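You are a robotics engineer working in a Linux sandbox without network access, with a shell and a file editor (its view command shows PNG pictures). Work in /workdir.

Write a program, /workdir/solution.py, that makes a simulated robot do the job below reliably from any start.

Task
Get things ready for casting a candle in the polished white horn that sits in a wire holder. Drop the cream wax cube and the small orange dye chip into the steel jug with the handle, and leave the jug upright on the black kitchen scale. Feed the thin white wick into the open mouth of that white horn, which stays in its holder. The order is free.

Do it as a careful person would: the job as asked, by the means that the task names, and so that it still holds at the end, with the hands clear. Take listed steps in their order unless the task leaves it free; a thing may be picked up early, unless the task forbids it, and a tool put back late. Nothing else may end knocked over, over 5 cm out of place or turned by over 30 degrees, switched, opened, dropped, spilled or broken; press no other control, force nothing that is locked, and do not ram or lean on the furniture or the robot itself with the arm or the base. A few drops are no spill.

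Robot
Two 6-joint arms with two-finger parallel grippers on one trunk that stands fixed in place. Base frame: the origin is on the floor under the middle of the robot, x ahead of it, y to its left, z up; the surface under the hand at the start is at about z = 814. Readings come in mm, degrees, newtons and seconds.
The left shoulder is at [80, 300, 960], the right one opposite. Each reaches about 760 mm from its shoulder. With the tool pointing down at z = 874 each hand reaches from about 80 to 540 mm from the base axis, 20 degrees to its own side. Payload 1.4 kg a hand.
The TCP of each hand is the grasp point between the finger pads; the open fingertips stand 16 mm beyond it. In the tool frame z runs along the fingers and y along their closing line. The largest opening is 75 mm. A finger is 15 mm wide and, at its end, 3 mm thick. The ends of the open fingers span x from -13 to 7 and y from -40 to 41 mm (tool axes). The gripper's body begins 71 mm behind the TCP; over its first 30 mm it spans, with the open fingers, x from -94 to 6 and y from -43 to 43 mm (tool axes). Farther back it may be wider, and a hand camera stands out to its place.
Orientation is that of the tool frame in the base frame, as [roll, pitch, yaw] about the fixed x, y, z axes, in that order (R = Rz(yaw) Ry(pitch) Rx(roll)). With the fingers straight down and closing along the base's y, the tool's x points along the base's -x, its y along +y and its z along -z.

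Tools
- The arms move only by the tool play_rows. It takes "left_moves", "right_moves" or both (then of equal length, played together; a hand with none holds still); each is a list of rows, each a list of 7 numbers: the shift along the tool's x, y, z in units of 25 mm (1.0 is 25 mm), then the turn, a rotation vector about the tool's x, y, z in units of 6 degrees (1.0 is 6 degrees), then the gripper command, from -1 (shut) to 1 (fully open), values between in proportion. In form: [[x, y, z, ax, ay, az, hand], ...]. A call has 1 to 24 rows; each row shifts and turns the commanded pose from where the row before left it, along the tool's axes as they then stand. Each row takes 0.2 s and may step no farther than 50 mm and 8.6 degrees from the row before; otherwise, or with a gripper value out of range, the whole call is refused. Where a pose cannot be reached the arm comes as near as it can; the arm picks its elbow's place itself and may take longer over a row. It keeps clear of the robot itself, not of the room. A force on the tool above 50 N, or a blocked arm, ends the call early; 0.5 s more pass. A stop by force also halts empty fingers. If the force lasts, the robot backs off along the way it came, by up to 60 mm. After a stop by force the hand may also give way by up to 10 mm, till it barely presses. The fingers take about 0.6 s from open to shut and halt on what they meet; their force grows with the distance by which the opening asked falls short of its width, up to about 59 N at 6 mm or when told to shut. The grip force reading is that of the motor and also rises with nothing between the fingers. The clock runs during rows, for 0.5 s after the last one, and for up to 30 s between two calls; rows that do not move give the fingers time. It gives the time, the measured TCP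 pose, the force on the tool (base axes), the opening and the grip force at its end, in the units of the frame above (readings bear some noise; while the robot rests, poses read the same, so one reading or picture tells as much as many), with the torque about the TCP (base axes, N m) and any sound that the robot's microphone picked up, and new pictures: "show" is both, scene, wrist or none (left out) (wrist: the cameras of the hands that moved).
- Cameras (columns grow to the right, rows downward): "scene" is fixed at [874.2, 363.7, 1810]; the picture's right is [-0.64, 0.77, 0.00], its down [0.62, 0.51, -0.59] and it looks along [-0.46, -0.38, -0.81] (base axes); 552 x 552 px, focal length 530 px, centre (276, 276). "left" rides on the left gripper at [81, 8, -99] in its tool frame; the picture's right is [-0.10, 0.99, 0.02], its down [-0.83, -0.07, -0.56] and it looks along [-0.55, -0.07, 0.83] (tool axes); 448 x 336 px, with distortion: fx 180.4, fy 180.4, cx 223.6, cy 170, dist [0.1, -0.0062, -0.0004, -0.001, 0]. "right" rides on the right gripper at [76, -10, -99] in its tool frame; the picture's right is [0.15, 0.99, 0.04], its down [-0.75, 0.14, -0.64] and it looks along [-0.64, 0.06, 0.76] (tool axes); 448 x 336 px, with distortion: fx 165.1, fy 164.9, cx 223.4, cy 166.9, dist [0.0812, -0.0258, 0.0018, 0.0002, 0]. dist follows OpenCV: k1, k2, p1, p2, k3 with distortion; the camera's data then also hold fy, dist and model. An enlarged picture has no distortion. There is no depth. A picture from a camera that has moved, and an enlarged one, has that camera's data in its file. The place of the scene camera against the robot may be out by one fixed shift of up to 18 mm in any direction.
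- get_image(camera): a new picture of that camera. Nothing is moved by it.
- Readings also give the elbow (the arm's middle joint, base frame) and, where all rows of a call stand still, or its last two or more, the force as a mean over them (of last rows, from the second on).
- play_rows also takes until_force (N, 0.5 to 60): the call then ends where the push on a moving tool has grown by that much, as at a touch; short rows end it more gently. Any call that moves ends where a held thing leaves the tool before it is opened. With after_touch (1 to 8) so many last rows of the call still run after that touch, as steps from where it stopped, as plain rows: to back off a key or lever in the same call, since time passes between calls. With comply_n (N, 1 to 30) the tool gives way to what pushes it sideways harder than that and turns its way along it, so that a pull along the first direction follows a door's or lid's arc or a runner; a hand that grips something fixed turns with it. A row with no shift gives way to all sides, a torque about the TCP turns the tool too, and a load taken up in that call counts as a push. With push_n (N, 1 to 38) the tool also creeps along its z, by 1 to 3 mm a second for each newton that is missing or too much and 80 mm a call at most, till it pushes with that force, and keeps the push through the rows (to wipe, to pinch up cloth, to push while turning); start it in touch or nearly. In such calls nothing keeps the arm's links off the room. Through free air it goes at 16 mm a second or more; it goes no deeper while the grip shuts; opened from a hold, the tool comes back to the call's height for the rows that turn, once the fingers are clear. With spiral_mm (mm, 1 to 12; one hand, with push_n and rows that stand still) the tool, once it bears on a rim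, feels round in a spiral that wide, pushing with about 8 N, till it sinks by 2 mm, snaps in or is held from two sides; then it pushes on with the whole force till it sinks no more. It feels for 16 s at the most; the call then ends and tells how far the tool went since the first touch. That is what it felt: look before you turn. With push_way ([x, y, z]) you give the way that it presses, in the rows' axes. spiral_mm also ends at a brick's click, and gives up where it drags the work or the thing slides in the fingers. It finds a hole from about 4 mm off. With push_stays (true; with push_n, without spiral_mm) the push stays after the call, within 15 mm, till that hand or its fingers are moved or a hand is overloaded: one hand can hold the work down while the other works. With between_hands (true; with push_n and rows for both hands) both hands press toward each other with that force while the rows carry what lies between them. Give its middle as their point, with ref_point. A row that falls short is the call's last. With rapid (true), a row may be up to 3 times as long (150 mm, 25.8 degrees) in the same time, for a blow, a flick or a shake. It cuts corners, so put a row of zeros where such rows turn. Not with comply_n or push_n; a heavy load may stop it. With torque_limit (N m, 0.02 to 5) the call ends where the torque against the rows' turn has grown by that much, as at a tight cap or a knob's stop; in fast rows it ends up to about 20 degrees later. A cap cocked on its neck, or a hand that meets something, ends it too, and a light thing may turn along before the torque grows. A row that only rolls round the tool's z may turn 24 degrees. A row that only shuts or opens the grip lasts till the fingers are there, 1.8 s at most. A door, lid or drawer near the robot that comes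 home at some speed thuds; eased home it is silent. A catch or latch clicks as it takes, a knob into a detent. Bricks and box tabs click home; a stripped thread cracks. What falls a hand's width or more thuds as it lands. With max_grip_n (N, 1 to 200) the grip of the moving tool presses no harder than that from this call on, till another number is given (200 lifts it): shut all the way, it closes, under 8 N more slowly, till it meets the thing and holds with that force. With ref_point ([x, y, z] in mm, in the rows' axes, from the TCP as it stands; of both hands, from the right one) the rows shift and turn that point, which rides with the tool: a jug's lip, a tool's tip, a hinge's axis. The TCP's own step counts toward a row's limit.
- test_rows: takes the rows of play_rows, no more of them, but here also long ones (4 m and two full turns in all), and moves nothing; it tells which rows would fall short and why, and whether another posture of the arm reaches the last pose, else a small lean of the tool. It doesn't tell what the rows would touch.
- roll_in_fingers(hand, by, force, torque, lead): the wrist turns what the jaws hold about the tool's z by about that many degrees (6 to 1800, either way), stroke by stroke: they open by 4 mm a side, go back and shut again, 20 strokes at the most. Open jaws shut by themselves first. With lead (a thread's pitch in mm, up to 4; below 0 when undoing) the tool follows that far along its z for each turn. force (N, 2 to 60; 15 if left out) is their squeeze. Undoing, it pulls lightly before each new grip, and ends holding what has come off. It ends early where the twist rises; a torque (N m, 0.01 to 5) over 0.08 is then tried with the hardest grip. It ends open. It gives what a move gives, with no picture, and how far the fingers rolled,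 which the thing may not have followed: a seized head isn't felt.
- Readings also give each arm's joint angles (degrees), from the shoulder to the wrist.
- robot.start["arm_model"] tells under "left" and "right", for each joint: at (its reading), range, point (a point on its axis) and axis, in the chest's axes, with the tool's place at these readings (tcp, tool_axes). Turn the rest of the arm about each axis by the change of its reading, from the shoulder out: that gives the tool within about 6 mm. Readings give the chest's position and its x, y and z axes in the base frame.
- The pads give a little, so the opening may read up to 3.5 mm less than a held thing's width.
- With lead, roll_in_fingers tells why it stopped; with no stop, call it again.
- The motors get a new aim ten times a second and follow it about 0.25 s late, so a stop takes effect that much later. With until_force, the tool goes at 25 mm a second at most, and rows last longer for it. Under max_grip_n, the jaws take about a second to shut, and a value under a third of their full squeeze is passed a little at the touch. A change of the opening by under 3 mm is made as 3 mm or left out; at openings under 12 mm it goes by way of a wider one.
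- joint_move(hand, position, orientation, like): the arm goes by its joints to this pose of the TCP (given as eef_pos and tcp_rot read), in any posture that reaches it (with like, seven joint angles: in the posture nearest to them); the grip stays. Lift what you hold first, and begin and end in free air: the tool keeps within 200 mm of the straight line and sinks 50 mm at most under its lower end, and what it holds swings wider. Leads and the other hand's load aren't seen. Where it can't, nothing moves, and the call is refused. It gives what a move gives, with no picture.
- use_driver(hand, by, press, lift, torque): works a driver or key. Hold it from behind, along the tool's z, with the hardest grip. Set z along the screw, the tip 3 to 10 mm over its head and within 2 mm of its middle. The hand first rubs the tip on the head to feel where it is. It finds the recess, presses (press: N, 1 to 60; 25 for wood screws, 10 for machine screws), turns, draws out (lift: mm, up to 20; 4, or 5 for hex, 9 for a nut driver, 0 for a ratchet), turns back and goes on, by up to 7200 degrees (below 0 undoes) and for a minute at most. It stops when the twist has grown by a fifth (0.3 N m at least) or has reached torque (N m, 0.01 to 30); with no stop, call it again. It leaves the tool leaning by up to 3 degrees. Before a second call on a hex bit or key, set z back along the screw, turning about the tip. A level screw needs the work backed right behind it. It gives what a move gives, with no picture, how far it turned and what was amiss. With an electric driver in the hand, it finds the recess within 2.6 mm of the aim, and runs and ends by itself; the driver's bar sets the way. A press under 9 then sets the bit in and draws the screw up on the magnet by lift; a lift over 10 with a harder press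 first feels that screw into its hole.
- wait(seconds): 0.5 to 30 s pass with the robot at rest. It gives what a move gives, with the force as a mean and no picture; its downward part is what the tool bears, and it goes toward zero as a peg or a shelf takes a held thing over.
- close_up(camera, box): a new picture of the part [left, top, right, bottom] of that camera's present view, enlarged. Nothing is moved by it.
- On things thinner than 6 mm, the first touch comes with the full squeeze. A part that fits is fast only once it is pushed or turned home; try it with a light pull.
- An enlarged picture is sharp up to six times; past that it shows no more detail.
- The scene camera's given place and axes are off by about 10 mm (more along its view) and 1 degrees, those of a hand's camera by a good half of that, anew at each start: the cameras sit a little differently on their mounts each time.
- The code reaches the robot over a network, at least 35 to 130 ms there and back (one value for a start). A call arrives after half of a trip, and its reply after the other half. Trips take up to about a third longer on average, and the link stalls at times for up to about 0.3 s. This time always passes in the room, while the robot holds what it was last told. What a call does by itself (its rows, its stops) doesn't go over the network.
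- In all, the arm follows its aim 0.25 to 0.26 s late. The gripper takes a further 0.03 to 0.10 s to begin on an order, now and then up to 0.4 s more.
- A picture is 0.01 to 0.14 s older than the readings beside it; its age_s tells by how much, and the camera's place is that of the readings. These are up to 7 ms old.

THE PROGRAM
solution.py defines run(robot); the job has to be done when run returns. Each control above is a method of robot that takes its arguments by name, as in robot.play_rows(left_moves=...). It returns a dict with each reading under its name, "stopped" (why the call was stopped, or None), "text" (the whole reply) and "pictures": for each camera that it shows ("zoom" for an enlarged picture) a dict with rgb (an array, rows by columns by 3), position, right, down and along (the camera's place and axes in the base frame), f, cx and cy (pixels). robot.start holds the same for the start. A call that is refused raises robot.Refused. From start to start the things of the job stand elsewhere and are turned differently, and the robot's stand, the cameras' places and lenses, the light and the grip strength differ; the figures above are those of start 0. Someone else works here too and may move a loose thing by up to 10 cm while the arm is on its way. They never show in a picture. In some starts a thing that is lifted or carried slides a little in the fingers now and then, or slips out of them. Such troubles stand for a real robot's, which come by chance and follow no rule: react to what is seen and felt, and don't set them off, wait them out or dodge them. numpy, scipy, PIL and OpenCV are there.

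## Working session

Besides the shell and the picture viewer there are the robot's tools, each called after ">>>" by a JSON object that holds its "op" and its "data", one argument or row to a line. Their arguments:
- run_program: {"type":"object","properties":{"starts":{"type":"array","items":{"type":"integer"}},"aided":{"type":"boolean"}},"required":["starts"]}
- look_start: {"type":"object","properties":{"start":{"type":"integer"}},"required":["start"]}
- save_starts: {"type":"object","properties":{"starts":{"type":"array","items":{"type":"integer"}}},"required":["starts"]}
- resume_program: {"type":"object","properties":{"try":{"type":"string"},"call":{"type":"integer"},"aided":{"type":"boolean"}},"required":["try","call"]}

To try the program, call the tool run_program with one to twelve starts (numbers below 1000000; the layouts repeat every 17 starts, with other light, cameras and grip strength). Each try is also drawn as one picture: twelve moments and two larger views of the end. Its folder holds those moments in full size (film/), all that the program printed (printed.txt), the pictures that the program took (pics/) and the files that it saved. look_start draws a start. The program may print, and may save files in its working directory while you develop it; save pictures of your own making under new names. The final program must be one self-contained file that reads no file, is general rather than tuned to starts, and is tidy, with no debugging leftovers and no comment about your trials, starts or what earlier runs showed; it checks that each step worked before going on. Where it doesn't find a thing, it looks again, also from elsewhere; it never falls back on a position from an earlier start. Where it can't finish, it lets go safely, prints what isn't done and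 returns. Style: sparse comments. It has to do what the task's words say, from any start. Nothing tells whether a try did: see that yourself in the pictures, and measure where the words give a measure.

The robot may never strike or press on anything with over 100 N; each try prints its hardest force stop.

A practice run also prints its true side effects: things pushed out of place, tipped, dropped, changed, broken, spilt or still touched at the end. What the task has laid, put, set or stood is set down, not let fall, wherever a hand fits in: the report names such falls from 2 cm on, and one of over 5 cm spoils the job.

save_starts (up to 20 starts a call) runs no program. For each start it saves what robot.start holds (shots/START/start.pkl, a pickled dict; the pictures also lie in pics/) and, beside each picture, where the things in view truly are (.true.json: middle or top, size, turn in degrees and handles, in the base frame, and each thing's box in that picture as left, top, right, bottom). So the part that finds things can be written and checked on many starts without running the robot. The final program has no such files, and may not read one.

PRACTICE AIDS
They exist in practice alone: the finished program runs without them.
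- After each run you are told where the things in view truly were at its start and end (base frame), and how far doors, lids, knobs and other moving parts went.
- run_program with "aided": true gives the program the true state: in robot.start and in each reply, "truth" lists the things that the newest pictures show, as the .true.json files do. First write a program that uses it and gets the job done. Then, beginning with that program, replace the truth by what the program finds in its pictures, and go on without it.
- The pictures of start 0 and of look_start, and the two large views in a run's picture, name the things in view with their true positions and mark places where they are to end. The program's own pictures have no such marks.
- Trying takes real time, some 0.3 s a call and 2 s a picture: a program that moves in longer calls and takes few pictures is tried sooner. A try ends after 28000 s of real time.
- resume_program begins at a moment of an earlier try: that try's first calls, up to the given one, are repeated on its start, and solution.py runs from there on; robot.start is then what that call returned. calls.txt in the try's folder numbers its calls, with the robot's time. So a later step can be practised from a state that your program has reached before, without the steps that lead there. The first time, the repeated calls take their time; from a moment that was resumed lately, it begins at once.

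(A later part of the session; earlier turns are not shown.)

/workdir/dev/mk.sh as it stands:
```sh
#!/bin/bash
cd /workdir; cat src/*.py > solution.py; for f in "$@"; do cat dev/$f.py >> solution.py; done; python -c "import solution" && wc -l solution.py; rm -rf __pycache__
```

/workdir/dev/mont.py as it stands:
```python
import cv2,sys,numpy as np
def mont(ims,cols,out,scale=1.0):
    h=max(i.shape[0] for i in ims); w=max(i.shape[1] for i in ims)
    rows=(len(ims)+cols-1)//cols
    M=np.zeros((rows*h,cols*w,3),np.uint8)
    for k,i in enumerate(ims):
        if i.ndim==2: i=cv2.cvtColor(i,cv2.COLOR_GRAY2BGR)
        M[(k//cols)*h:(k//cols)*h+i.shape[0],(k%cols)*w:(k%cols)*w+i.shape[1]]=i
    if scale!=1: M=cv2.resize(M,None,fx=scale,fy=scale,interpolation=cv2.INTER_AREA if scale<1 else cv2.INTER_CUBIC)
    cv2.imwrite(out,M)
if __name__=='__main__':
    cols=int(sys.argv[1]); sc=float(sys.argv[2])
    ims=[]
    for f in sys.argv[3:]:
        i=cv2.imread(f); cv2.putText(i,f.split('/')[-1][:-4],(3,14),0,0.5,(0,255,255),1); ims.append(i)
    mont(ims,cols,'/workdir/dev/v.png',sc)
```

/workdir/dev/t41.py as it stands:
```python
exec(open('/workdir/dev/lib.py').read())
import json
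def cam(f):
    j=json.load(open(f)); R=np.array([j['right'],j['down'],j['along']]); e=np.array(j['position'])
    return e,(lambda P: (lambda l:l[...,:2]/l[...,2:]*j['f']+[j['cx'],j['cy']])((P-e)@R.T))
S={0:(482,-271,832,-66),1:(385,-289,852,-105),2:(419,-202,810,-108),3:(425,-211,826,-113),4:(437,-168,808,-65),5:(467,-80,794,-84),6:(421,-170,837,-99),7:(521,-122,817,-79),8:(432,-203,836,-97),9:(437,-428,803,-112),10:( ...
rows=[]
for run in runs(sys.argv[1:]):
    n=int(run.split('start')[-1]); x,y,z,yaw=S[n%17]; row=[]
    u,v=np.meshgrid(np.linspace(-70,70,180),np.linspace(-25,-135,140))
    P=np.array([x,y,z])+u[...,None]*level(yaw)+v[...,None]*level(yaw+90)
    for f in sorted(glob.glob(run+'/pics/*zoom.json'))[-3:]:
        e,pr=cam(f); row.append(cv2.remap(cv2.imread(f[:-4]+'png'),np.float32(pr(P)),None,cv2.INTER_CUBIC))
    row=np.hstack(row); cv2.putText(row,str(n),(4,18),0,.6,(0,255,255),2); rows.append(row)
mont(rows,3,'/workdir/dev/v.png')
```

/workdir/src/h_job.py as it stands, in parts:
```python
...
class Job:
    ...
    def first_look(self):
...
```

>>> {"op": "run_program", "data": {
  "starts": [170009,170010,170011,170012,170013,170014,170015,170016]
}}

```text
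start 170009: the program ran to its end; ended at 275 s after 216 calls; force stops 0; side effects: none; picture: runs/047_start170009/film.png
truly, at the start (base frame, mm): wax cube middle [529.0, -270.0, 798.0], turned -150.0 degrees; big wax jug middle [653.0, -99.0, 847.0], turned 60.0 degrees; dye chip middle [534.0, -218.0, 791.0], turned 137.0 degrees; kitchen scale pan top [452.0, -434.0, 803.0], turned -112.0 degrees; tabbed wick middle [607.0, -405.0, 836.0], turned -130.0 degrees; polished horn middle [793.0, -470.0, 920.0], turned -22.0 degrees; kitchen scale middle [437.0, -428.0, 795.0], turned -112.0 degrees; kitchen scale tare button middle [344.0, -445.0, 804.0], slid to -0.0 (shut 0.0, open 2.0); slotted wick bar middle [581.0, -472.0, 789.0], turned -127.0 degrees; oil bottle cap middle [682.0, -315.0, 919.0], turned -168.0 degrees; linseed oil bottle middle [682.0, -315.0, 855.0], turned -168.0 degrees; slotted wick bar middle [507.0, -561.0, 789.0], turned -132.0 degrees; lighter safety slide middle [585.0, -528.0, 807.0], slid to -0.0 (shut 0.0, open 6.0); long lighter middle [559.0, -559.0, 796.0], turned -130.0 degrees; lighter button middle [568.0, -548.0, 809.0], slid to -0.0 (shut 0.0, open 6.0); candle snuffer middle [626.0, -582.0, 803.0], turned -137.0 degrees
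truly, at the end (base frame, mm): wax cube middle [471.0, -437.0, 819.0], turned -108.0 degrees; big wax jug middle [476.0, -426.0, 864.0], turned 13.0 degrees; dye chip middle [425.0, -418.0, 814.0], turned 70.0 degrees; kitchen scale pan top [452.0, -434.0, 803.0], turned -112.0 degrees; tabbed wick middle [709.0, -437.0, 964.0], turned -139.0 degrees; polished horn middle [793.0, -470.0, 920.0], turned -22.0 degrees; kitchen scale middle [437.0, -428.0, 795.0], turned -112.0 degrees; oil bottle cap middle [682.0, -315.0, 919.0], turned -168.0 degrees; slotted wick bar middle [581.0, -472.0, 789.0], turned -127.0 degrees; slotted wick bar middle [507.0, -561.0, 789.0], turned -132.0 degrees; lighter button middle [568.0, -548.0, 809.0], slid to -0.0 (shut 0.0, open 6.0); lighter safety slide middle [585.0, -528.0, 807.0], slid to -0.0 (shut 0.0, open 6.0); linseed oil bottle middle [682.0, -315.0, 855.0], turned -168.0 degrees; long lighter middle [559.0, -559.0, 796.0], turned -130.0 degrees; cow horn middle [125.0, -646.0, 804.0], turned -143.0 degrees
truly, parts that move: kitchen scale tare button slides from 0 (shut) to 2 (open) mm: -0 at the start, -0 to -0 on the way, -0 at the end; lighter safety slide slides from 0 (shut) to 6 (open) mm: -0 at the start, -0 to -0 on the way, -0 at the end; lighter button slides from 0 (shut) to 6 (open) mm: -0 at the start, -0 to -0 on the way, -0 at the end
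Looking again: the horn is no longer where it was
Done.

start 170010: the program ran to its end; ended at 235 s after 180 calls; force stops 0; side effects: none; picture: runs/047_start170010/film.png
truly, at the start (base frame, mm): wax cube middle [508.0, 1.0, 816.0], turned -99.0 degrees; big wax jug middle [412.0, 298.0, 866.0], turned -147.0 degrees; dye chip middle [353.0, 79.0, 808.0], turned 170.0 degrees; kitchen scale pan top [445.0, -186.0, 820.0], turned -80.0 degrees; tabbed wick middle [578.0, -64.0, 854.0], turned -95.0 degrees; polished horn middle [740.0, 13.0, 941.0], turned 22.0 degrees; kitchen scale tare button middle [357.0, -254.0, 821.0], slid to -0.0 (shut 0.0, open 2.0); kitchen scale middle [428.0, -189.0, 812.0], turned -80.0 degrees; linseed oil bottle middle [533.0, -443.0, 873.0], turned -68.0 degrees; oil bottle cap middle [533.0, -443.0, 939.0], turned -68.0 degrees; slotted wick bar middle [592.0, -272.0, 806.0], turned -82.0 degrees; cow horn middle [350.0, -581.0, 821.0], turned -102.0 degrees; slotted wick bar middle [565.0, -137.0, 806.0], turned 109.0 degrees; lighter button middle [621.0, -203.0, 826.0], slid to -0.0 (shut 0.0, open 6.0); dye tray middle [532.0, 221.0, 807.0], turned -57.0 degrees; lighter safety slide middle [620.0, -177.0, 825.0], slid to -0.0 (shut 0.0, open 6.0)
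truly, at the end (base frame, mm): wax cube middle [427.0, -172.0, 837.0], turned -114.0 degrees; big wax jug middle [422.0, -179.0, 883.0], turned -180.0 degrees; dye chip middle [474.0, -193.0, 830.0], turned 0.0 degrees; kitchen scale pan top [445.0, -186.0, 820.0], turned -80.0 degrees; tabbed wick middle [653.0, -16.0, 986.0], turned -80.0 degrees; polished horn middle [740.0, 13.0, 941.0], turned 22.0 degrees; oil bottle cap middle [533.0, -443.0, 939.0], turned -68.0 degrees; kitchen scale tare button middle [357.0, -254.0, 821.0], slid to -0.0 (shut 0.0, open 2.0); linseed oil bottle middle [533.0, -443.0, 873.0], turned -68.0 degrees; funnel middle [397.0, 546.0, 863.0], turned -6.0 degrees; cow horn middle [350.0, -581.0, 821.0], turned -102.0 degrees; kitchen scale middle [428.0, -189.0, 812.0], turned -80.0 degrees; dye tray middle [532.0, 221.0, 807.0], turned -57.0 degrees; slotted wick bar middle [592.0, -272.0, 806.0], turned -82.0 degrees; stirring stick middle [503.0, 576.0, 806.0], turned -84.0 degrees; lighter button middle [621.0, -203.0, 826.0], slid to -0.0 (shut 0.0, open 6.0)
truly, parts that move: kitchen scale tare button slides from 0 (shut) to 2 (open) mm: -0 at the start, -0 to -0 on the way, -0 at the end; lighter button slides from 0 (shut) to 6 (open) mm: -0 at the start, -0 to -0 on the way, -0 at the end; lighter safety slide slides from 0 (shut) to 6 (open) mm: -0 at the start, -0 to -0 on the way, -0 at the end
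Done.

start 170011: the program ran to its end; ended at 207 s after 154 calls; force stops 0; side effects: none; picture: runs/047_start170011/film.png
truly, at the start (base frame, mm): wax cube middle [471.0, 41.0, 819.0], turned 21.0 degrees; big wax jug middle [372.0, 222.0, 869.0], turned 124.0 degrees; dye chip middle [420.0, 132.0, 811.0], turned 52.0 degrees; kitchen scale pan top [445.0, -138.0, 823.0], turned -86.0 degrees; tabbed wick middle [558.0, -23.0, 858.0], turned -81.0 degrees; polished horn middle [704.0, 78.0, 944.0], turned -8.0 degrees; dye tray middle [479.0, 305.0, 810.0], turned -99.0 degrees; kitchen scale tare button middle [350.0, -197.0, 824.0], slid to -0.0 (shut 0.0, open 2.0); kitchen scale middle [428.0, -139.0, 815.0], turned -86.0 degrees; slotted wick bar middle [555.0, -268.0, 809.0], turned -98.0 degrees; wax tray middle [688.0, 275.0, 815.0], turned -75.0 degrees; cow horn middle [346.0, -562.0, 824.0], turned -99.0 degrees; lighter button middle [605.0, -173.0, 829.0], slid to -0.0 (shut 0.0, open 6.0); slotted wick bar middle [560.0, -107.0, 809.0], turned -83.0 degrees; lighter safety slide middle [603.0, -146.0, 828.0], slid to -0.0 (shut 0.0, open 6.0); long lighter middle [606.0, -187.0, 816.0], turned -86.0 degrees
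truly, at the end (base frame, mm): wax cube middle [459.0, -143.0, 840.0], turned -35.0 degrees; big wax jug middle [441.0, -113.0, 886.0], turned 106.0 degrees; kitchen scale pan top [445.0, -138.0, 823.0], turned -86.0 degrees; tabbed wick middle [611.0, 92.0, 990.0], turned -63.0 degrees; polished horn middle [704.0, 78.0, 944.0], turned -8.0 degrees; kitchen scale tare button middle [350.0, -197.0, 824.0], slid to -0.0 (shut 0.0, open 2.0); dye tray middle [479.0, 305.0, 810.0], turned -99.0 degrees; cow horn middle [346.0, -562.0, 824.0], turned -99.0 degrees; kitchen scale middle [428.0, -139.0, 815.0], turned -86.0 degrees; slotted wick bar middle [555.0, -268.0, 809.0], turned -98.0 degrees; stirring stick middle [521.0, 572.0, 809.0], turned -72.0 degrees; lighter button middle [605.0, -173.0, 829.0], slid to -0.0 (shut 0.0, open 6.0); lighter safety slide middle [603.0, -146.0, 828.0], slid to -0.0 (shut 0.0, open 6.0); long lighter middle [606.0, -187.0, 816.0], turned -86.0 degrees; slotted wick bar middle [560.0, -107.0, 809.0], turned -83.0 degrees; wax tray middle [688.0, 275.0, 815.0], turned -75.0 degrees
truly, parts that move: kitchen scale tare button slides from 0 (shut) to 2 (open) mm: -0 at the start, -0 to -0 on the way, -0 at the end; lighter button slides from 0 (shut) to 6 (open) mm: -0 at the start, -0 to -0 on the way, -0 at the end; lighter safety slide slides from 0 (shut) to 6 (open) mm: -0 at the start, -0 to -0 on the way, -0 at the end
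Done.

start 170012: the program ran to its end; ended at 236 s after 186 calls; force stops 0; side effects: none; picture: runs/047_start170012/film.png
truly, at the start (base frame, mm): wax cube middle [396.0, 38.0, 820.0], turned 107.0 degrees; big wax jug middle [524.0, 146.0, 870.0], turned 99.0 degrees; dye chip middle [586.0, -41.0, 812.0], turned -60.0 degrees; kitchen scale pan top [514.0, -200.0, 825.0], turned -90.0 degrees; tabbed wick middle [619.0, -94.0, 859.0], turned -82.0 degrees; polished horn middle [796.0, -5.0, 945.0], turned -9.0 degrees; kitchen scale tare button middle [415.0, -253.0, 826.0], slid to -0.0 (shut 0.0, open 2.0); funnel middle [471.0, -430.0, 867.0], turned -109.0 degrees; kitchen scale middle [496.0, -200.0, 816.0], turned -90.0 degrees; slotted wick bar middle [611.0, -323.0, 810.0], turned 78.0 degrees; cow horn middle [354.0, -589.0, 825.0], turned -108.0 degrees; dye tray middle [638.0, 231.0, 811.0], turned -73.0 degrees; slotted wick bar middle [631.0, -170.0, 810.0], turned -91.0 degrees; lighter button middle [680.0, -254.0, 830.0], slid to -0.0 (shut 0.0, open 6.0); lighter safety slide middle [686.0, -228.0, 829.0], slid to -0.0 (shut 0.0, open 6.0); long lighter middle [677.0, -268.0, 817.0], turned -103.0 degrees
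truly, at the end (base frame, mm): wax cube middle [519.0, -214.0, 842.0], turned 66.0 degrees; big wax jug middle [531.0, -182.0, 887.0], turned 46.0 degrees; kitchen scale pan top [514.0, -200.0, 825.0], turned -90.0 degrees; polished horn middle [796.0, -4.0, 945.0], turned -9.0 degrees; funnel middle [471.0, -430.0, 867.0], turned -109.0 degrees; kitchen scale tare button middle [415.0, -253.0, 826.0], slid to -0.0 (shut 0.0, open 2.0); cow horn middle [354.0, -589.0, 825.0], turned -108.0 degrees; kitchen scale middle [496.0, -200.0, 816.0], turned -90.0 degrees; slotted wick bar middle [611.0, -323.0, 810.0], turned 78.0 degrees; dye tray middle [638.0, 231.0, 811.0], turned -73.0 degrees; lighter button middle [680.0, -254.0, 830.0], slid to -0.0 (shut 0.0, open 6.0); slotted wick bar middle [631.0, -170.0, 810.0], turned -91.0 degrees; lighter safety slide middle [686.0, -228.0, 829.0], slid to -0.0 (shut 0.0, open 6.0)
truly, parts that move: kitchen scale tare button slides from 0 (shut) to 2 (open) mm: -0 at the start, -0 to -0 on the way, -0 at the end; lighter button slides from 0 (shut) to 6 (open) mm: -0 at the start, -0 to -0 on the way, -0 at the end; lighter safety slide slides from 0 (shut) to 6 (open) mm: -0 at the start, -0 to -0 on the way, -0 at the end
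Done.

start 170013: the program ran to its end; ended at 260 s after 215 calls; force stops 0; side effects: none; picture: runs/047_start170013/film.png
truly, at the start (base frame, mm): wax cube middle [354.0, 30.0, 815.0], turned -164.0 degrees; big wax jug middle [367.0, 205.0, 866.0], turned 152.0 degrees; dye chip middle [424.0, 55.0, 808.0], turned 65.0 degrees; kitchen scale pan top [473.0, -161.0, 820.0], turned -83.0 degrees; tabbed wick middle [568.0, -11.0, 855.0], turned -83.0 degrees; polished horn middle [743.0, 89.0, 941.0], turned 17.0 degrees; kitchen scale tare button middle [381.0, -225.0, 821.0], slid to -0.0 (shut 0.0, open 2.0); funnel middle [443.0, 424.0, 863.0], turned 74.0 degrees; dye tray middle [505.0, 268.0, 807.0], turned -134.0 degrees; kitchen scale middle [456.0, -163.0, 812.0], turned -83.0 degrees; cow horn middle [396.0, -552.0, 821.0], turned -98.0 degrees; slotted wick bar middle [602.0, -229.0, 805.0], turned -101.0 degrees; slotted wick bar middle [600.0, -89.0, 805.0], turned -81.0 degrees; lighter button middle [651.0, -132.0, 826.0], slid to -0.0 (shut 0.0, open 6.0); stirring stick middle [495.0, 594.0, 805.0], turned -68.0 degrees; lighter safety slide middle [650.0, -105.0, 824.0], slid to -0.0 (shut 0.0, open 6.0)
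truly, at the end (base frame, mm): wax cube middle [466.0, -189.0, 839.0], turned -179.0 degrees; big wax jug middle [480.0, -144.0, 883.0], turned 71.0 degrees; kitchen scale pan top [473.0, -161.0, 820.0], turned -83.0 degrees; tabbed wick middle [654.0, 68.0, 987.0], turned -71.0 degrees; polished horn middle [743.0, 89.0, 941.0], turned 17.0 degrees; funnel middle [443.0, 424.0, 863.0], turned 74.0 degrees; kitchen scale tare button middle [381.0, -225.0, 821.0], slid to -0.0 (shut 0.0, open 2.0); cow horn middle [396.0, -552.0, 821.0], turned -98.0 degrees; dye tray middle [505.0, 268.0, 807.0], turned -134.0 degrees; kitchen scale middle [456.0, -163.0, 812.0], turned -83.0 degrees; slotted wick bar middle [602.0, -229.0, 805.0], turned -101.0 degrees; stirring stick middle [495.0, 594.0, 805.0], turned -68.0 degrees
truly, parts that move: kitchen scale tare button slides from 0 (shut) to 2 (open) mm: -0 at the start, -0 to -0 on the way, -0 at the end; lighter button slides from 0 (shut) to 6 (open) mm: -0 at the start, -0 to -0 on the way, -0 at the end; lighter safety slide slides from 0 (shut) to 6 (open) mm: -0 at the start, -0 to -0 on the way, -0 at the end
Looking again: the jug has slid in the fingers
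Done.

start 170014: the program ran to its end; ended at 195 s after 152 calls; force stops 0; side effects: none; picture: runs/047_start170014/film.png
truly, at the start (base frame, mm): wax cube middle [445.0, 102.0, 804.0], turned 70.0 degrees; big wax jug middle [385.0, 268.0, 853.0], turned 119.0 degrees; dye chip middle [484.0, 11.0, 797.0], turned 163.0 degrees; kitchen scale pan top [457.0, -126.0, 809.0], turned -102.0 degrees; tabbed wick middle [586.0, 29.0, 842.0], turned -86.0 degrees; polished horn middle [750.0, 127.0, 925.0], turned 0.0 degrees; dye tray middle [525.0, 281.0, 796.0], turned -67.0 degrees; linseed oil bottle middle [513.0, 408.0, 860.0], turned -73.0 degrees; oil bottle cap middle [513.0, 408.0, 924.0], turned -73.0 degrees; cow horn middle [387.0, -498.0, 809.0], turned -100.0 degrees; kitchen scale tare button middle [353.0, -156.0, 810.0], slid to -0.0 (shut 0.0, open 2.0); kitchen scale middle [441.0, -122.0, 800.0], turned -102.0 degrees; wax tray middle [696.0, 323.0, 800.0], turned -86.0 degrees; funnel middle [374.0, 493.0, 850.0], turned -130.0 degrees; slotted wick bar middle [612.0, -210.0, 794.0], turned -85.0 degrees; lighter button middle [639.0, -121.0, 814.0], slid to -0.0 (shut 0.0, open 6.0)
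truly, at the end (base frame, mm): wax cube middle [459.0, -133.0, 825.0], turned 28.0 degrees; big wax jug middle [448.0, -105.0, 869.0], turned 107.0 degrees; dye chip middle [463.0, -125.0, 842.0], turned -137.0 degrees; kitchen scale pan top [457.0, -126.0, 809.0], turned -102.0 degrees; polished horn middle [750.0, 127.0, 925.0], turned 0.0 degrees; oil bottle cap middle [513.0, 408.0, 924.0], turned -73.0 degrees; linseed oil bottle middle [513.0, 408.0, 860.0], turned -73.0 degrees; cow horn middle [387.0, -498.0, 809.0], turned -100.0 degrees; funnel middle [374.0, 493.0, 850.0], turned -130.0 degrees; kitchen scale tare button middle [353.0, -156.0, 810.0], slid to -0.0 (shut 0.0, open 2.0); dye tray middle [525.0, 281.0, 796.0], turned -67.0 degrees; kitchen scale middle [441.0, -122.0, 800.0], turned -102.0 degrees; slotted wick bar middle [612.0, -210.0, 794.0], turned -85.0 degrees
truly, parts that move: kitchen scale tare button slides from 0 (shut) to 2 (open) mm: -0 at the start, -0 to -0 on the way, -0 at the end; lighter button slides from 0 (shut) to 6 (open) mm: -0 at the start, -0 to -0 on the way, -0 at the end; lighter safety slide slides from 0 (shut) to 6 (open) mm: -0 at the start, -0 to -0 on the way, -0 at the end
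Done.

start 170015: the program ran to its end; ended at 209 s after 155 calls; force stops 0; side effects: none; picture: runs/047_start170015/film.png
truly, at the start (base frame, mm): wax cube middle [341.0, 73.0, 805.0], turned -149.0 degrees; big wax jug middle [435.0, 187.0, 855.0], turned 131.0 degrees; dye chip middle [417.0, -47.0, 798.0], turned -7.0 degrees; kitchen scale pan top [433.0, -200.0, 810.0], turned -110.0 degrees; tabbed wick middle [545.0, -83.0, 844.0], turned -91.0 degrees; polished horn middle [736.0, -64.0, 930.0], turned 8.0 degrees; kitchen scale tare button middle [323.0, -215.0, 811.0], slid to -0.0 (shut 0.0, open 2.0); kitchen scale middle [417.0, -194.0, 802.0], turned -110.0 degrees; slotted wick bar middle [533.0, -301.0, 795.0], turned -98.0 degrees; lighter button middle [578.0, -256.0, 816.0], slid to -0.0 (shut 0.0, open 6.0); dye tray middle [570.0, 229.0, 797.0], turned -98.0 degrees; lighter safety slide middle [581.0, -230.0, 814.0], slid to -0.0 (shut 0.0, open 6.0); slotted wick bar middle [546.0, -184.0, 795.0], turned -93.0 degrees; long lighter middle [576.0, -271.0, 802.0], turned -96.0 degrees; candle snuffer middle [631.0, -267.0, 810.0], turned -93.0 degrees; stirring stick middle [575.0, 565.0, 795.0], turned -119.0 degrees
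truly, at the end (base frame, mm): wax cube middle [450.0, -202.0, 827.0], turned -167.0 degrees; big wax jug middle [425.0, -173.0, 872.0], turned 108.0 degrees; dye chip middle [413.0, -200.0, 819.0], turned 163.0 degrees; kitchen scale pan top [433.0, -200.0, 810.0], turned -110.0 degrees; tabbed wick middle [644.0, -72.0, 975.0], turned -103.0 degrees; polished horn middle [736.0, -63.0, 930.0], turned 9.0 degrees; kitchen scale tare button middle [323.0, -215.0, 811.0], slid to -0.0 (shut 0.0, open 2.0); kitchen scale middle [417.0, -194.0, 802.0], turned -110.0 degrees; cow horn middle [255.0, -589.0, 811.0], turned -110.0 degrees; slotted wick bar middle [533.0, -301.0, 795.0], turned -98.0 degrees; lighter button middle [578.0, -256.0, 816.0], slid to -0.0 (shut 0.0, open 6.0); lighter safety slide middle [581.0, -230.0, 814.0], slid to -0.0 (shut 0.0, open 6.0); dye tray middle [570.0, 229.0, 797.0], turned -98.0 degrees; long lighter middle [576.0, -271.0, 802.0], turned -96.0 degrees; slotted wick bar middle [546.0, -184.0, 795.0], turned -93.0 degrees; candle snuffer middle [631.0, -267.0, 810.0], turned -93.0 degrees
truly, parts that move: kitchen scale tare button slides from 0 (shut) to 2 (open) mm: -0 at the start, -0 to -0 on the way, -0 at the end; lighter button slides from 0 (shut) to 6 (open) mm: -0 at the start, -0 to -0 on the way, -0 at the end; lighter safety slide slides from 0 (shut) to 6 (open) mm: -0 at the start, -0 to -0 on the way, -0 at the end
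Done.

start 170016: the program ran to its end; ended at 255 s after 186 calls; force stops 0; side effects: none; picture: runs/047_start170016/film.png
truly, at the start (base frame, mm): wax cube middle [324.0, -81.0, 812.0], turned -51.0 degrees; big wax jug middle [392.0, 227.0, 861.0], turned -90.0 degrees; dye chip middle [431.0, -62.0, 804.0], turned -126.0 degrees; kitchen scale pan top [417.0, -214.0, 817.0], turned -82.0 degrees; tabbed wick middle [556.0, -86.0, 850.0], turned -78.0 degrees; polished horn middle [707.0, -45.0, 935.0], turned -13.0 degrees; kitchen scale tare button middle [328.0, -278.0, 818.0], slid to -0.0 (shut 0.0, open 2.0); kitchen scale middle [400.0, -216.0, 808.0], turned -82.0 degrees; funnel middle [433.0, 446.0, 858.0], turned 40.0 degrees; slotted wick bar middle [543.0, -301.0, 802.0], turned -97.0 degrees; dye tray middle [546.0, 149.0, 803.0], turned -114.0 degrees; lighter button middle [592.0, -240.0, 822.0], slid to -0.0 (shut 0.0, open 6.0); slotted wick bar middle [560.0, -179.0, 802.0], turned -99.0 degrees; lighter safety slide middle [596.0, -215.0, 821.0], slid to -0.0 (shut 0.0, open 6.0); long lighter middle [589.0, -255.0, 809.0], turned -100.0 degrees; stirring stick middle [568.0, 532.0, 802.0], turned -96.0 degrees
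truly, at the end (base frame, mm): wax cube middle [429.0, -234.0, 833.0], turned -73.0 degrees; big wax jug middle [402.0, -225.0, 878.0], turned -141.0 degrees; dye chip middle [416.0, -211.0, 826.0], turned -76.0 degrees; kitchen scale pan top [417.0, -214.0, 817.0], turned -82.0 degrees; tabbed wick middle [618.0, -30.0, 980.0], turned -73.0 degrees; polished horn middle [707.0, -45.0, 935.0], turned -13.0 degrees; funnel middle [433.0, 446.0, 858.0], turned 40.0 degrees; kitchen scale tare button middle [328.0, -278.0, 818.0], slid to -0.0 (shut 0.0, open 2.0); kitchen scale middle [400.0, -216.0, 808.0], turned -82.0 degrees; cow horn middle [276.0, -593.0, 817.0], turned -108.0 degrees; slotted wick bar middle [543.0, -301.0, 802.0], turned -97.0 degrees; lighter button middle [592.0, -240.0, 822.0], slid to -0.0 (shut 0.0, open 6.0); lighter safety slide middle [596.0, -215.0, 821.0], slid to -0.0 (shut 0.0, open 6.0); slotted wick bar middle [560.0, -179.0, 802.0], turned -99.0 degrees; long lighter middle [589.0, -255.0, 809.0], turned -100.0 degrees; dye tray middle [546.0, 149.0, 803.0], turned -114.0 degrees
truly, parts that move: kitchen scale tare button slides from 0 (shut) to 2 (open) mm: -0 at the start, -0 to -0 on the way, -0 at the end; lighter button slides from 0 (shut) to 6 (open) mm: -0 at the start, -0 to -0 on the way, -0 at the end; lighter safety slide slides from 0 (shut) to 6 (open) mm: -0 at the start, -0 to -0 on the way, -0 at the end
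Done.
```

```bash
cd /workdir && cp solution.py /tmp/solution_047.py && rm -rf /tmp/src_bak_047 && cp -r src /tmp/src_bak_047 && python dev/t41.py '04[67]_*' && cp dev/v.png dev/v_scale.png && python dev/endcheck.py '04[67]_*' && cp dev/v.png dev/v_wick.png; ls runs/047_start170009/pics | grep png | sed -n 30,85p | tr '\n' ' '
```

```text
170005 none
170009 no truth
036_zoom.png 037_scene.png 038_zoom.png 040_zoom.png 044_zoom.png 045_zoom.png 046_zoom.png 050_zoom.png 051_zoom.png 052_zoom.png 060_zoom.png 061_zoom.png 062_zoom.png 078_left.png 079_zoom.png 080_zoom.png 081_right.png 082_zoom.png 083_zoom.png 084_zoom.png 087_left.png 088_zoom.png 089_zoom.png 090_right.png 091_zoom.png 092_zoom.png 093_zoom.png 095_left.png 096_zoom.png 097_zoom.png 098_right.png 099_zoom.png 100_zoom.png 101_zoom.png 104_left.png 105_right.png 106_zoom.png 108_left.png 109_right.png 110_zoom.png 111_scene.png 115_zoom.png 116_zoom.png 117_zoom.png 122_zoom.png 123_zoom.png 124_zoom.png 130_zoom.png 131_zoom.png 132_zoom.png 144_zoom.png 145_zoom.png 148_zoom.png 149_zoom.png 150_zoom.png 153_zoom.png 
```

View /workdir/dev/v_scale.png

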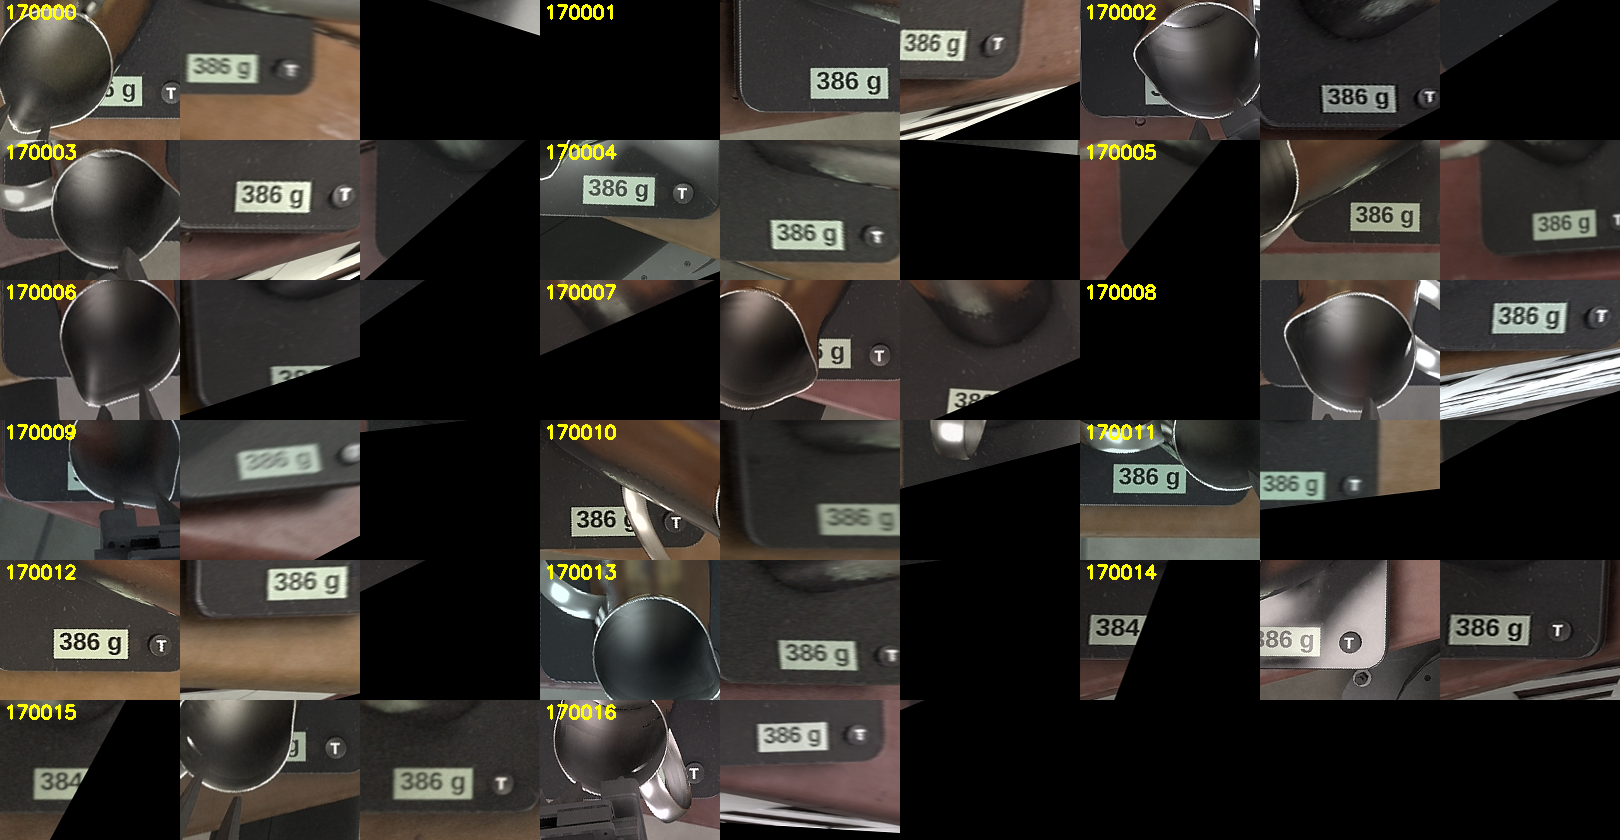

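View /workdir/dev/v_wick.png

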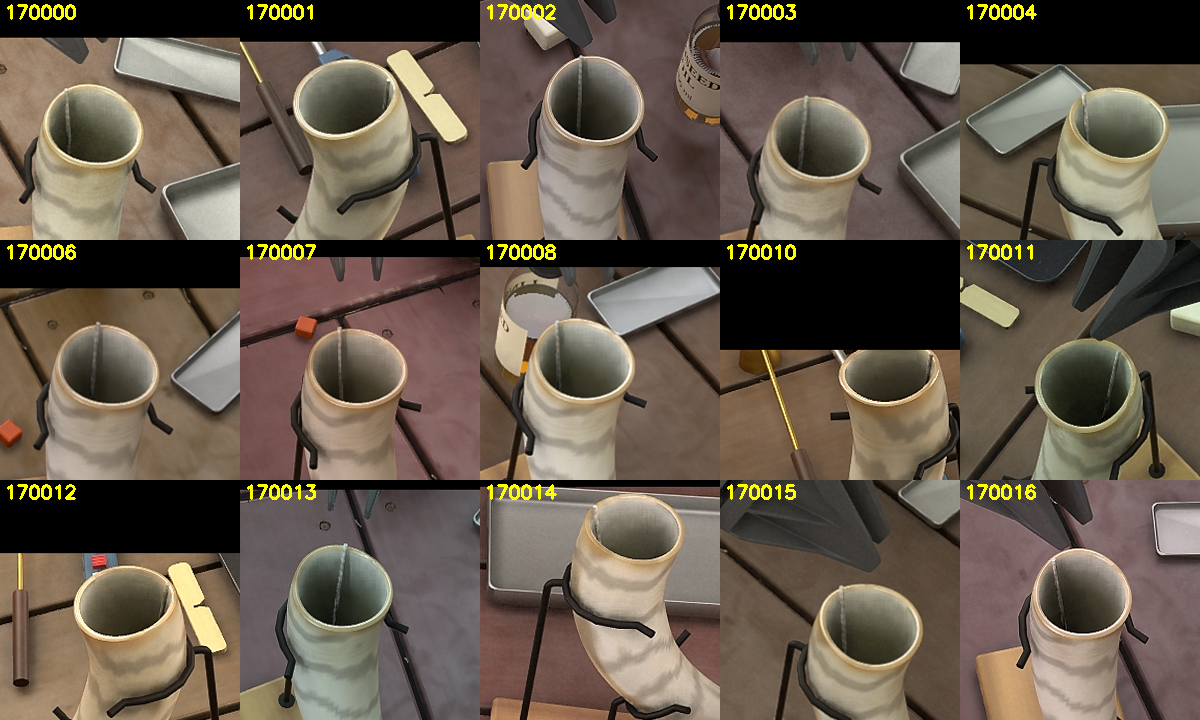

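```bash
cd /workdir && python dev/mont.py 4 0.65 runs/047_start170009/pics/{036,038,040,060,061,062,130,132}_zoom.png; sed -n '/^def ring_spots/,/^def jug_rim/p;/^def fit_mouth/,/^def scale_outline/p' src/d_find.py
```

```text
def ring_spots(views, mix, grid, allowed, heights, radius, most):
    """Places where a thin bright level ring may lie."""
    images = {v: thin_bright(v, mix, 4.5) for v in views}
    r = norm(lattice(*[span(radius + 14, grid.step)] * 2))
    ring, halo = np.exp(-((r - radius) / 3.0) ** 2), np.exp(-((r - radius) / 9.0) ** 2)
    kernel = (ring / ring.sum() - 0.8 * halo / halo.sum()).reshape(int(len(r) ** 0.5), -1).astype(np.float32)
    scores = []
    for z in heights:
        share, count = overlay(images, grid, z, 0.1)
        scores.append(cv2.filter2D(np.minimum(share * count / (count + 1), 0.6) ** 2, -1, kernel) * allowed)
    scores = np.array(scores)
    return [grid.place((j, i), heights[scores[:, i, j].argmax()])
            for i, j in peaks(scores.max(0), 15 / grid.step, most)]


def jug_rim(batch):
def fit_mouth(views, at, reach=5.0):
    """Fits the lip of the horn and the outline of its upper end."""
    around, down = level(np.arange(0.0, 360, 12)), -np.arange(4.0, 40, 5)[:, None] * UP
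    views, x = sharpest(views, at - [[0, 0, 0], [0, 0, 20]]), np.r_[at, HORN_LIP]
    for mm, steps in ((6.0, [reach, reach, reach, 0.3]), (1.6, [2, 2, 2, 0.6])):
        widths = [max(mm / v.pixel_mm(at), 1.0) for v in views]
        images = [blur(v.against_wood(WARM), w / 2) for v, w in zip(views, widths)]

        def score(batch):
            centre, lip, total, weight = batch[:, None, :3], batch[:, 3:, None], np.zeros(len(batch)), 60.0
            for view, image, width in zip(views, images, widths):
                away = level(heading(at - view.eye))
                far, side = around[around @ away > 0], np.cross(away, UP)
                points = np.hstack([(lip - 2.2) * around, (lip + 2.2) * far, (lip + 2) * side + down,
                                    down - (lip + 2) * side])
                along = np.vstack([np.cross(around, UP), np.cross(UP, far), 0 * down + UP, 0 * down - UP])
                out, _, within, seen = cross_section(view, image, centre + points, along, width)
                trust = seen * np.clip(1.2 / view.pixel_mm(at), 0.3, 1.5)
                total += (np.tanh(np.maximum(within - out, -0.03) / 0.2) * trust).sum(1)
                weight += trust.sum(1)
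            stray = norm(batch[:, :3] - at) / reach
            return total / weight - 0.003 * (batch[:, 3] - HORN_LIP) ** 2 - 0.005 * stray ** 2

        x, fit = climb(score, x, steps, 8)
    return Thing(at=x[:3], radius=x[3], fit=fit)


def find_mouth(views, grid, allowed, table):
    pale = {v: np.clip(v.against_wood(PALE) / 0.25, 0, 1) for v in views}
    layers = [overlay(pale, grid, table + HORN_HEIGHT - d, 0.1) for d in (15, 25, 35, 70, 85)]
    body = np.mean([share * count / (count + 1) * (count > 2) for share, count in layers], 0) ** 3
    score = (blur(body, 8 / grid.step) - blur(body, 40 / grid.step)) * allowed
    fits = [fit_mouth(views, grid.place((j, i), table + HORN_HEIGHT), 8.0) for i, j in peaks(score, 30 / grid.step, 4)]
    for mouth in fits:
        below = mouth.at + lattice([-10, 0, 10], [-10, 0, 10], [-15, -30, -45, -70])
        mouth.fit *= np.median([np.median(sample(pale[v], v.project(below))) for v in sharpest(views, below)] or [0.0])
    return fits


def scale_outline(inset=0.0):
```

View /workdir/dev/v.png

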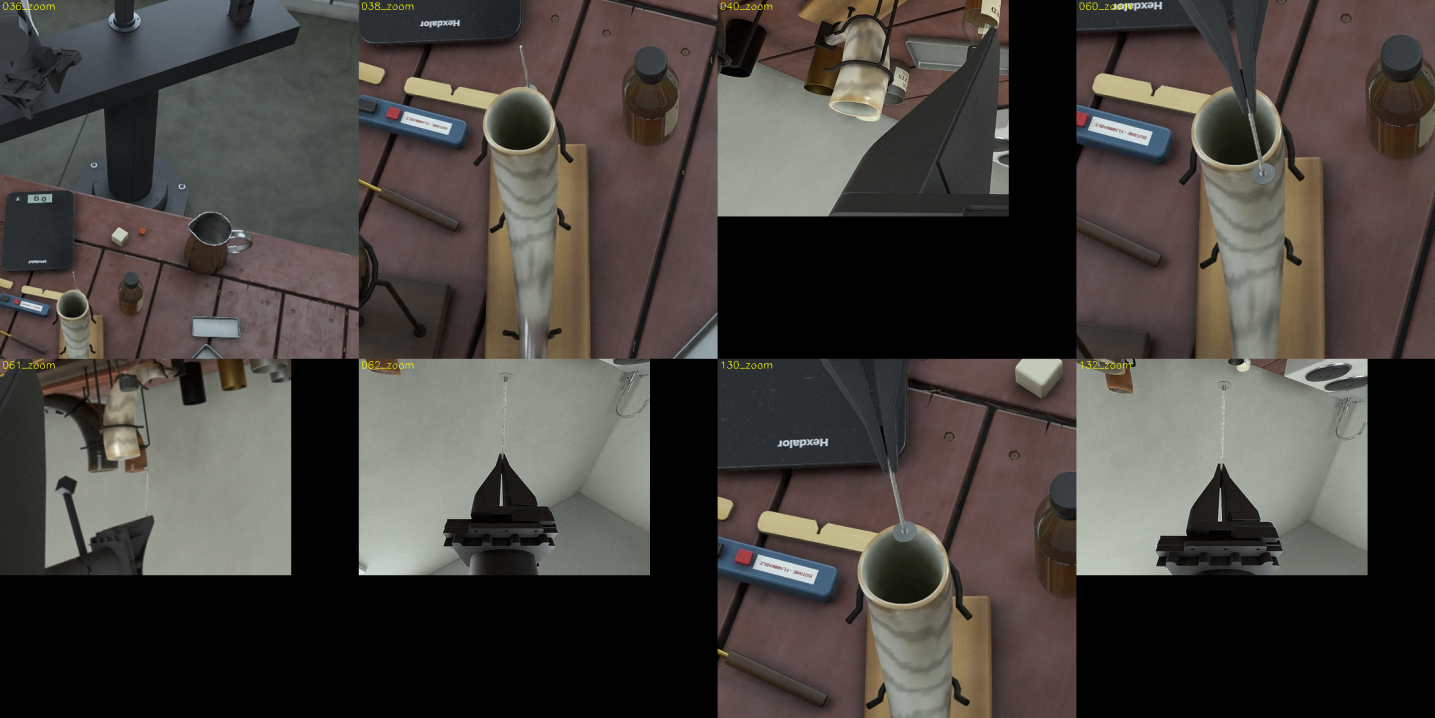

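```bash
cd /workdir && cat > dev/lookonly.py <<'E'

Job.work = lambda s: s.first_look()
Job.back_off = lambda s: None
E
bash dev/mk.sh tail lookonly; python -c "print([9+17*k for k in range(20001,20010)])"
```

```text
2078 solution.py
[340026, 340043, 340060, 340077, 340094, 340111, 340128, 340145, 340162]
```

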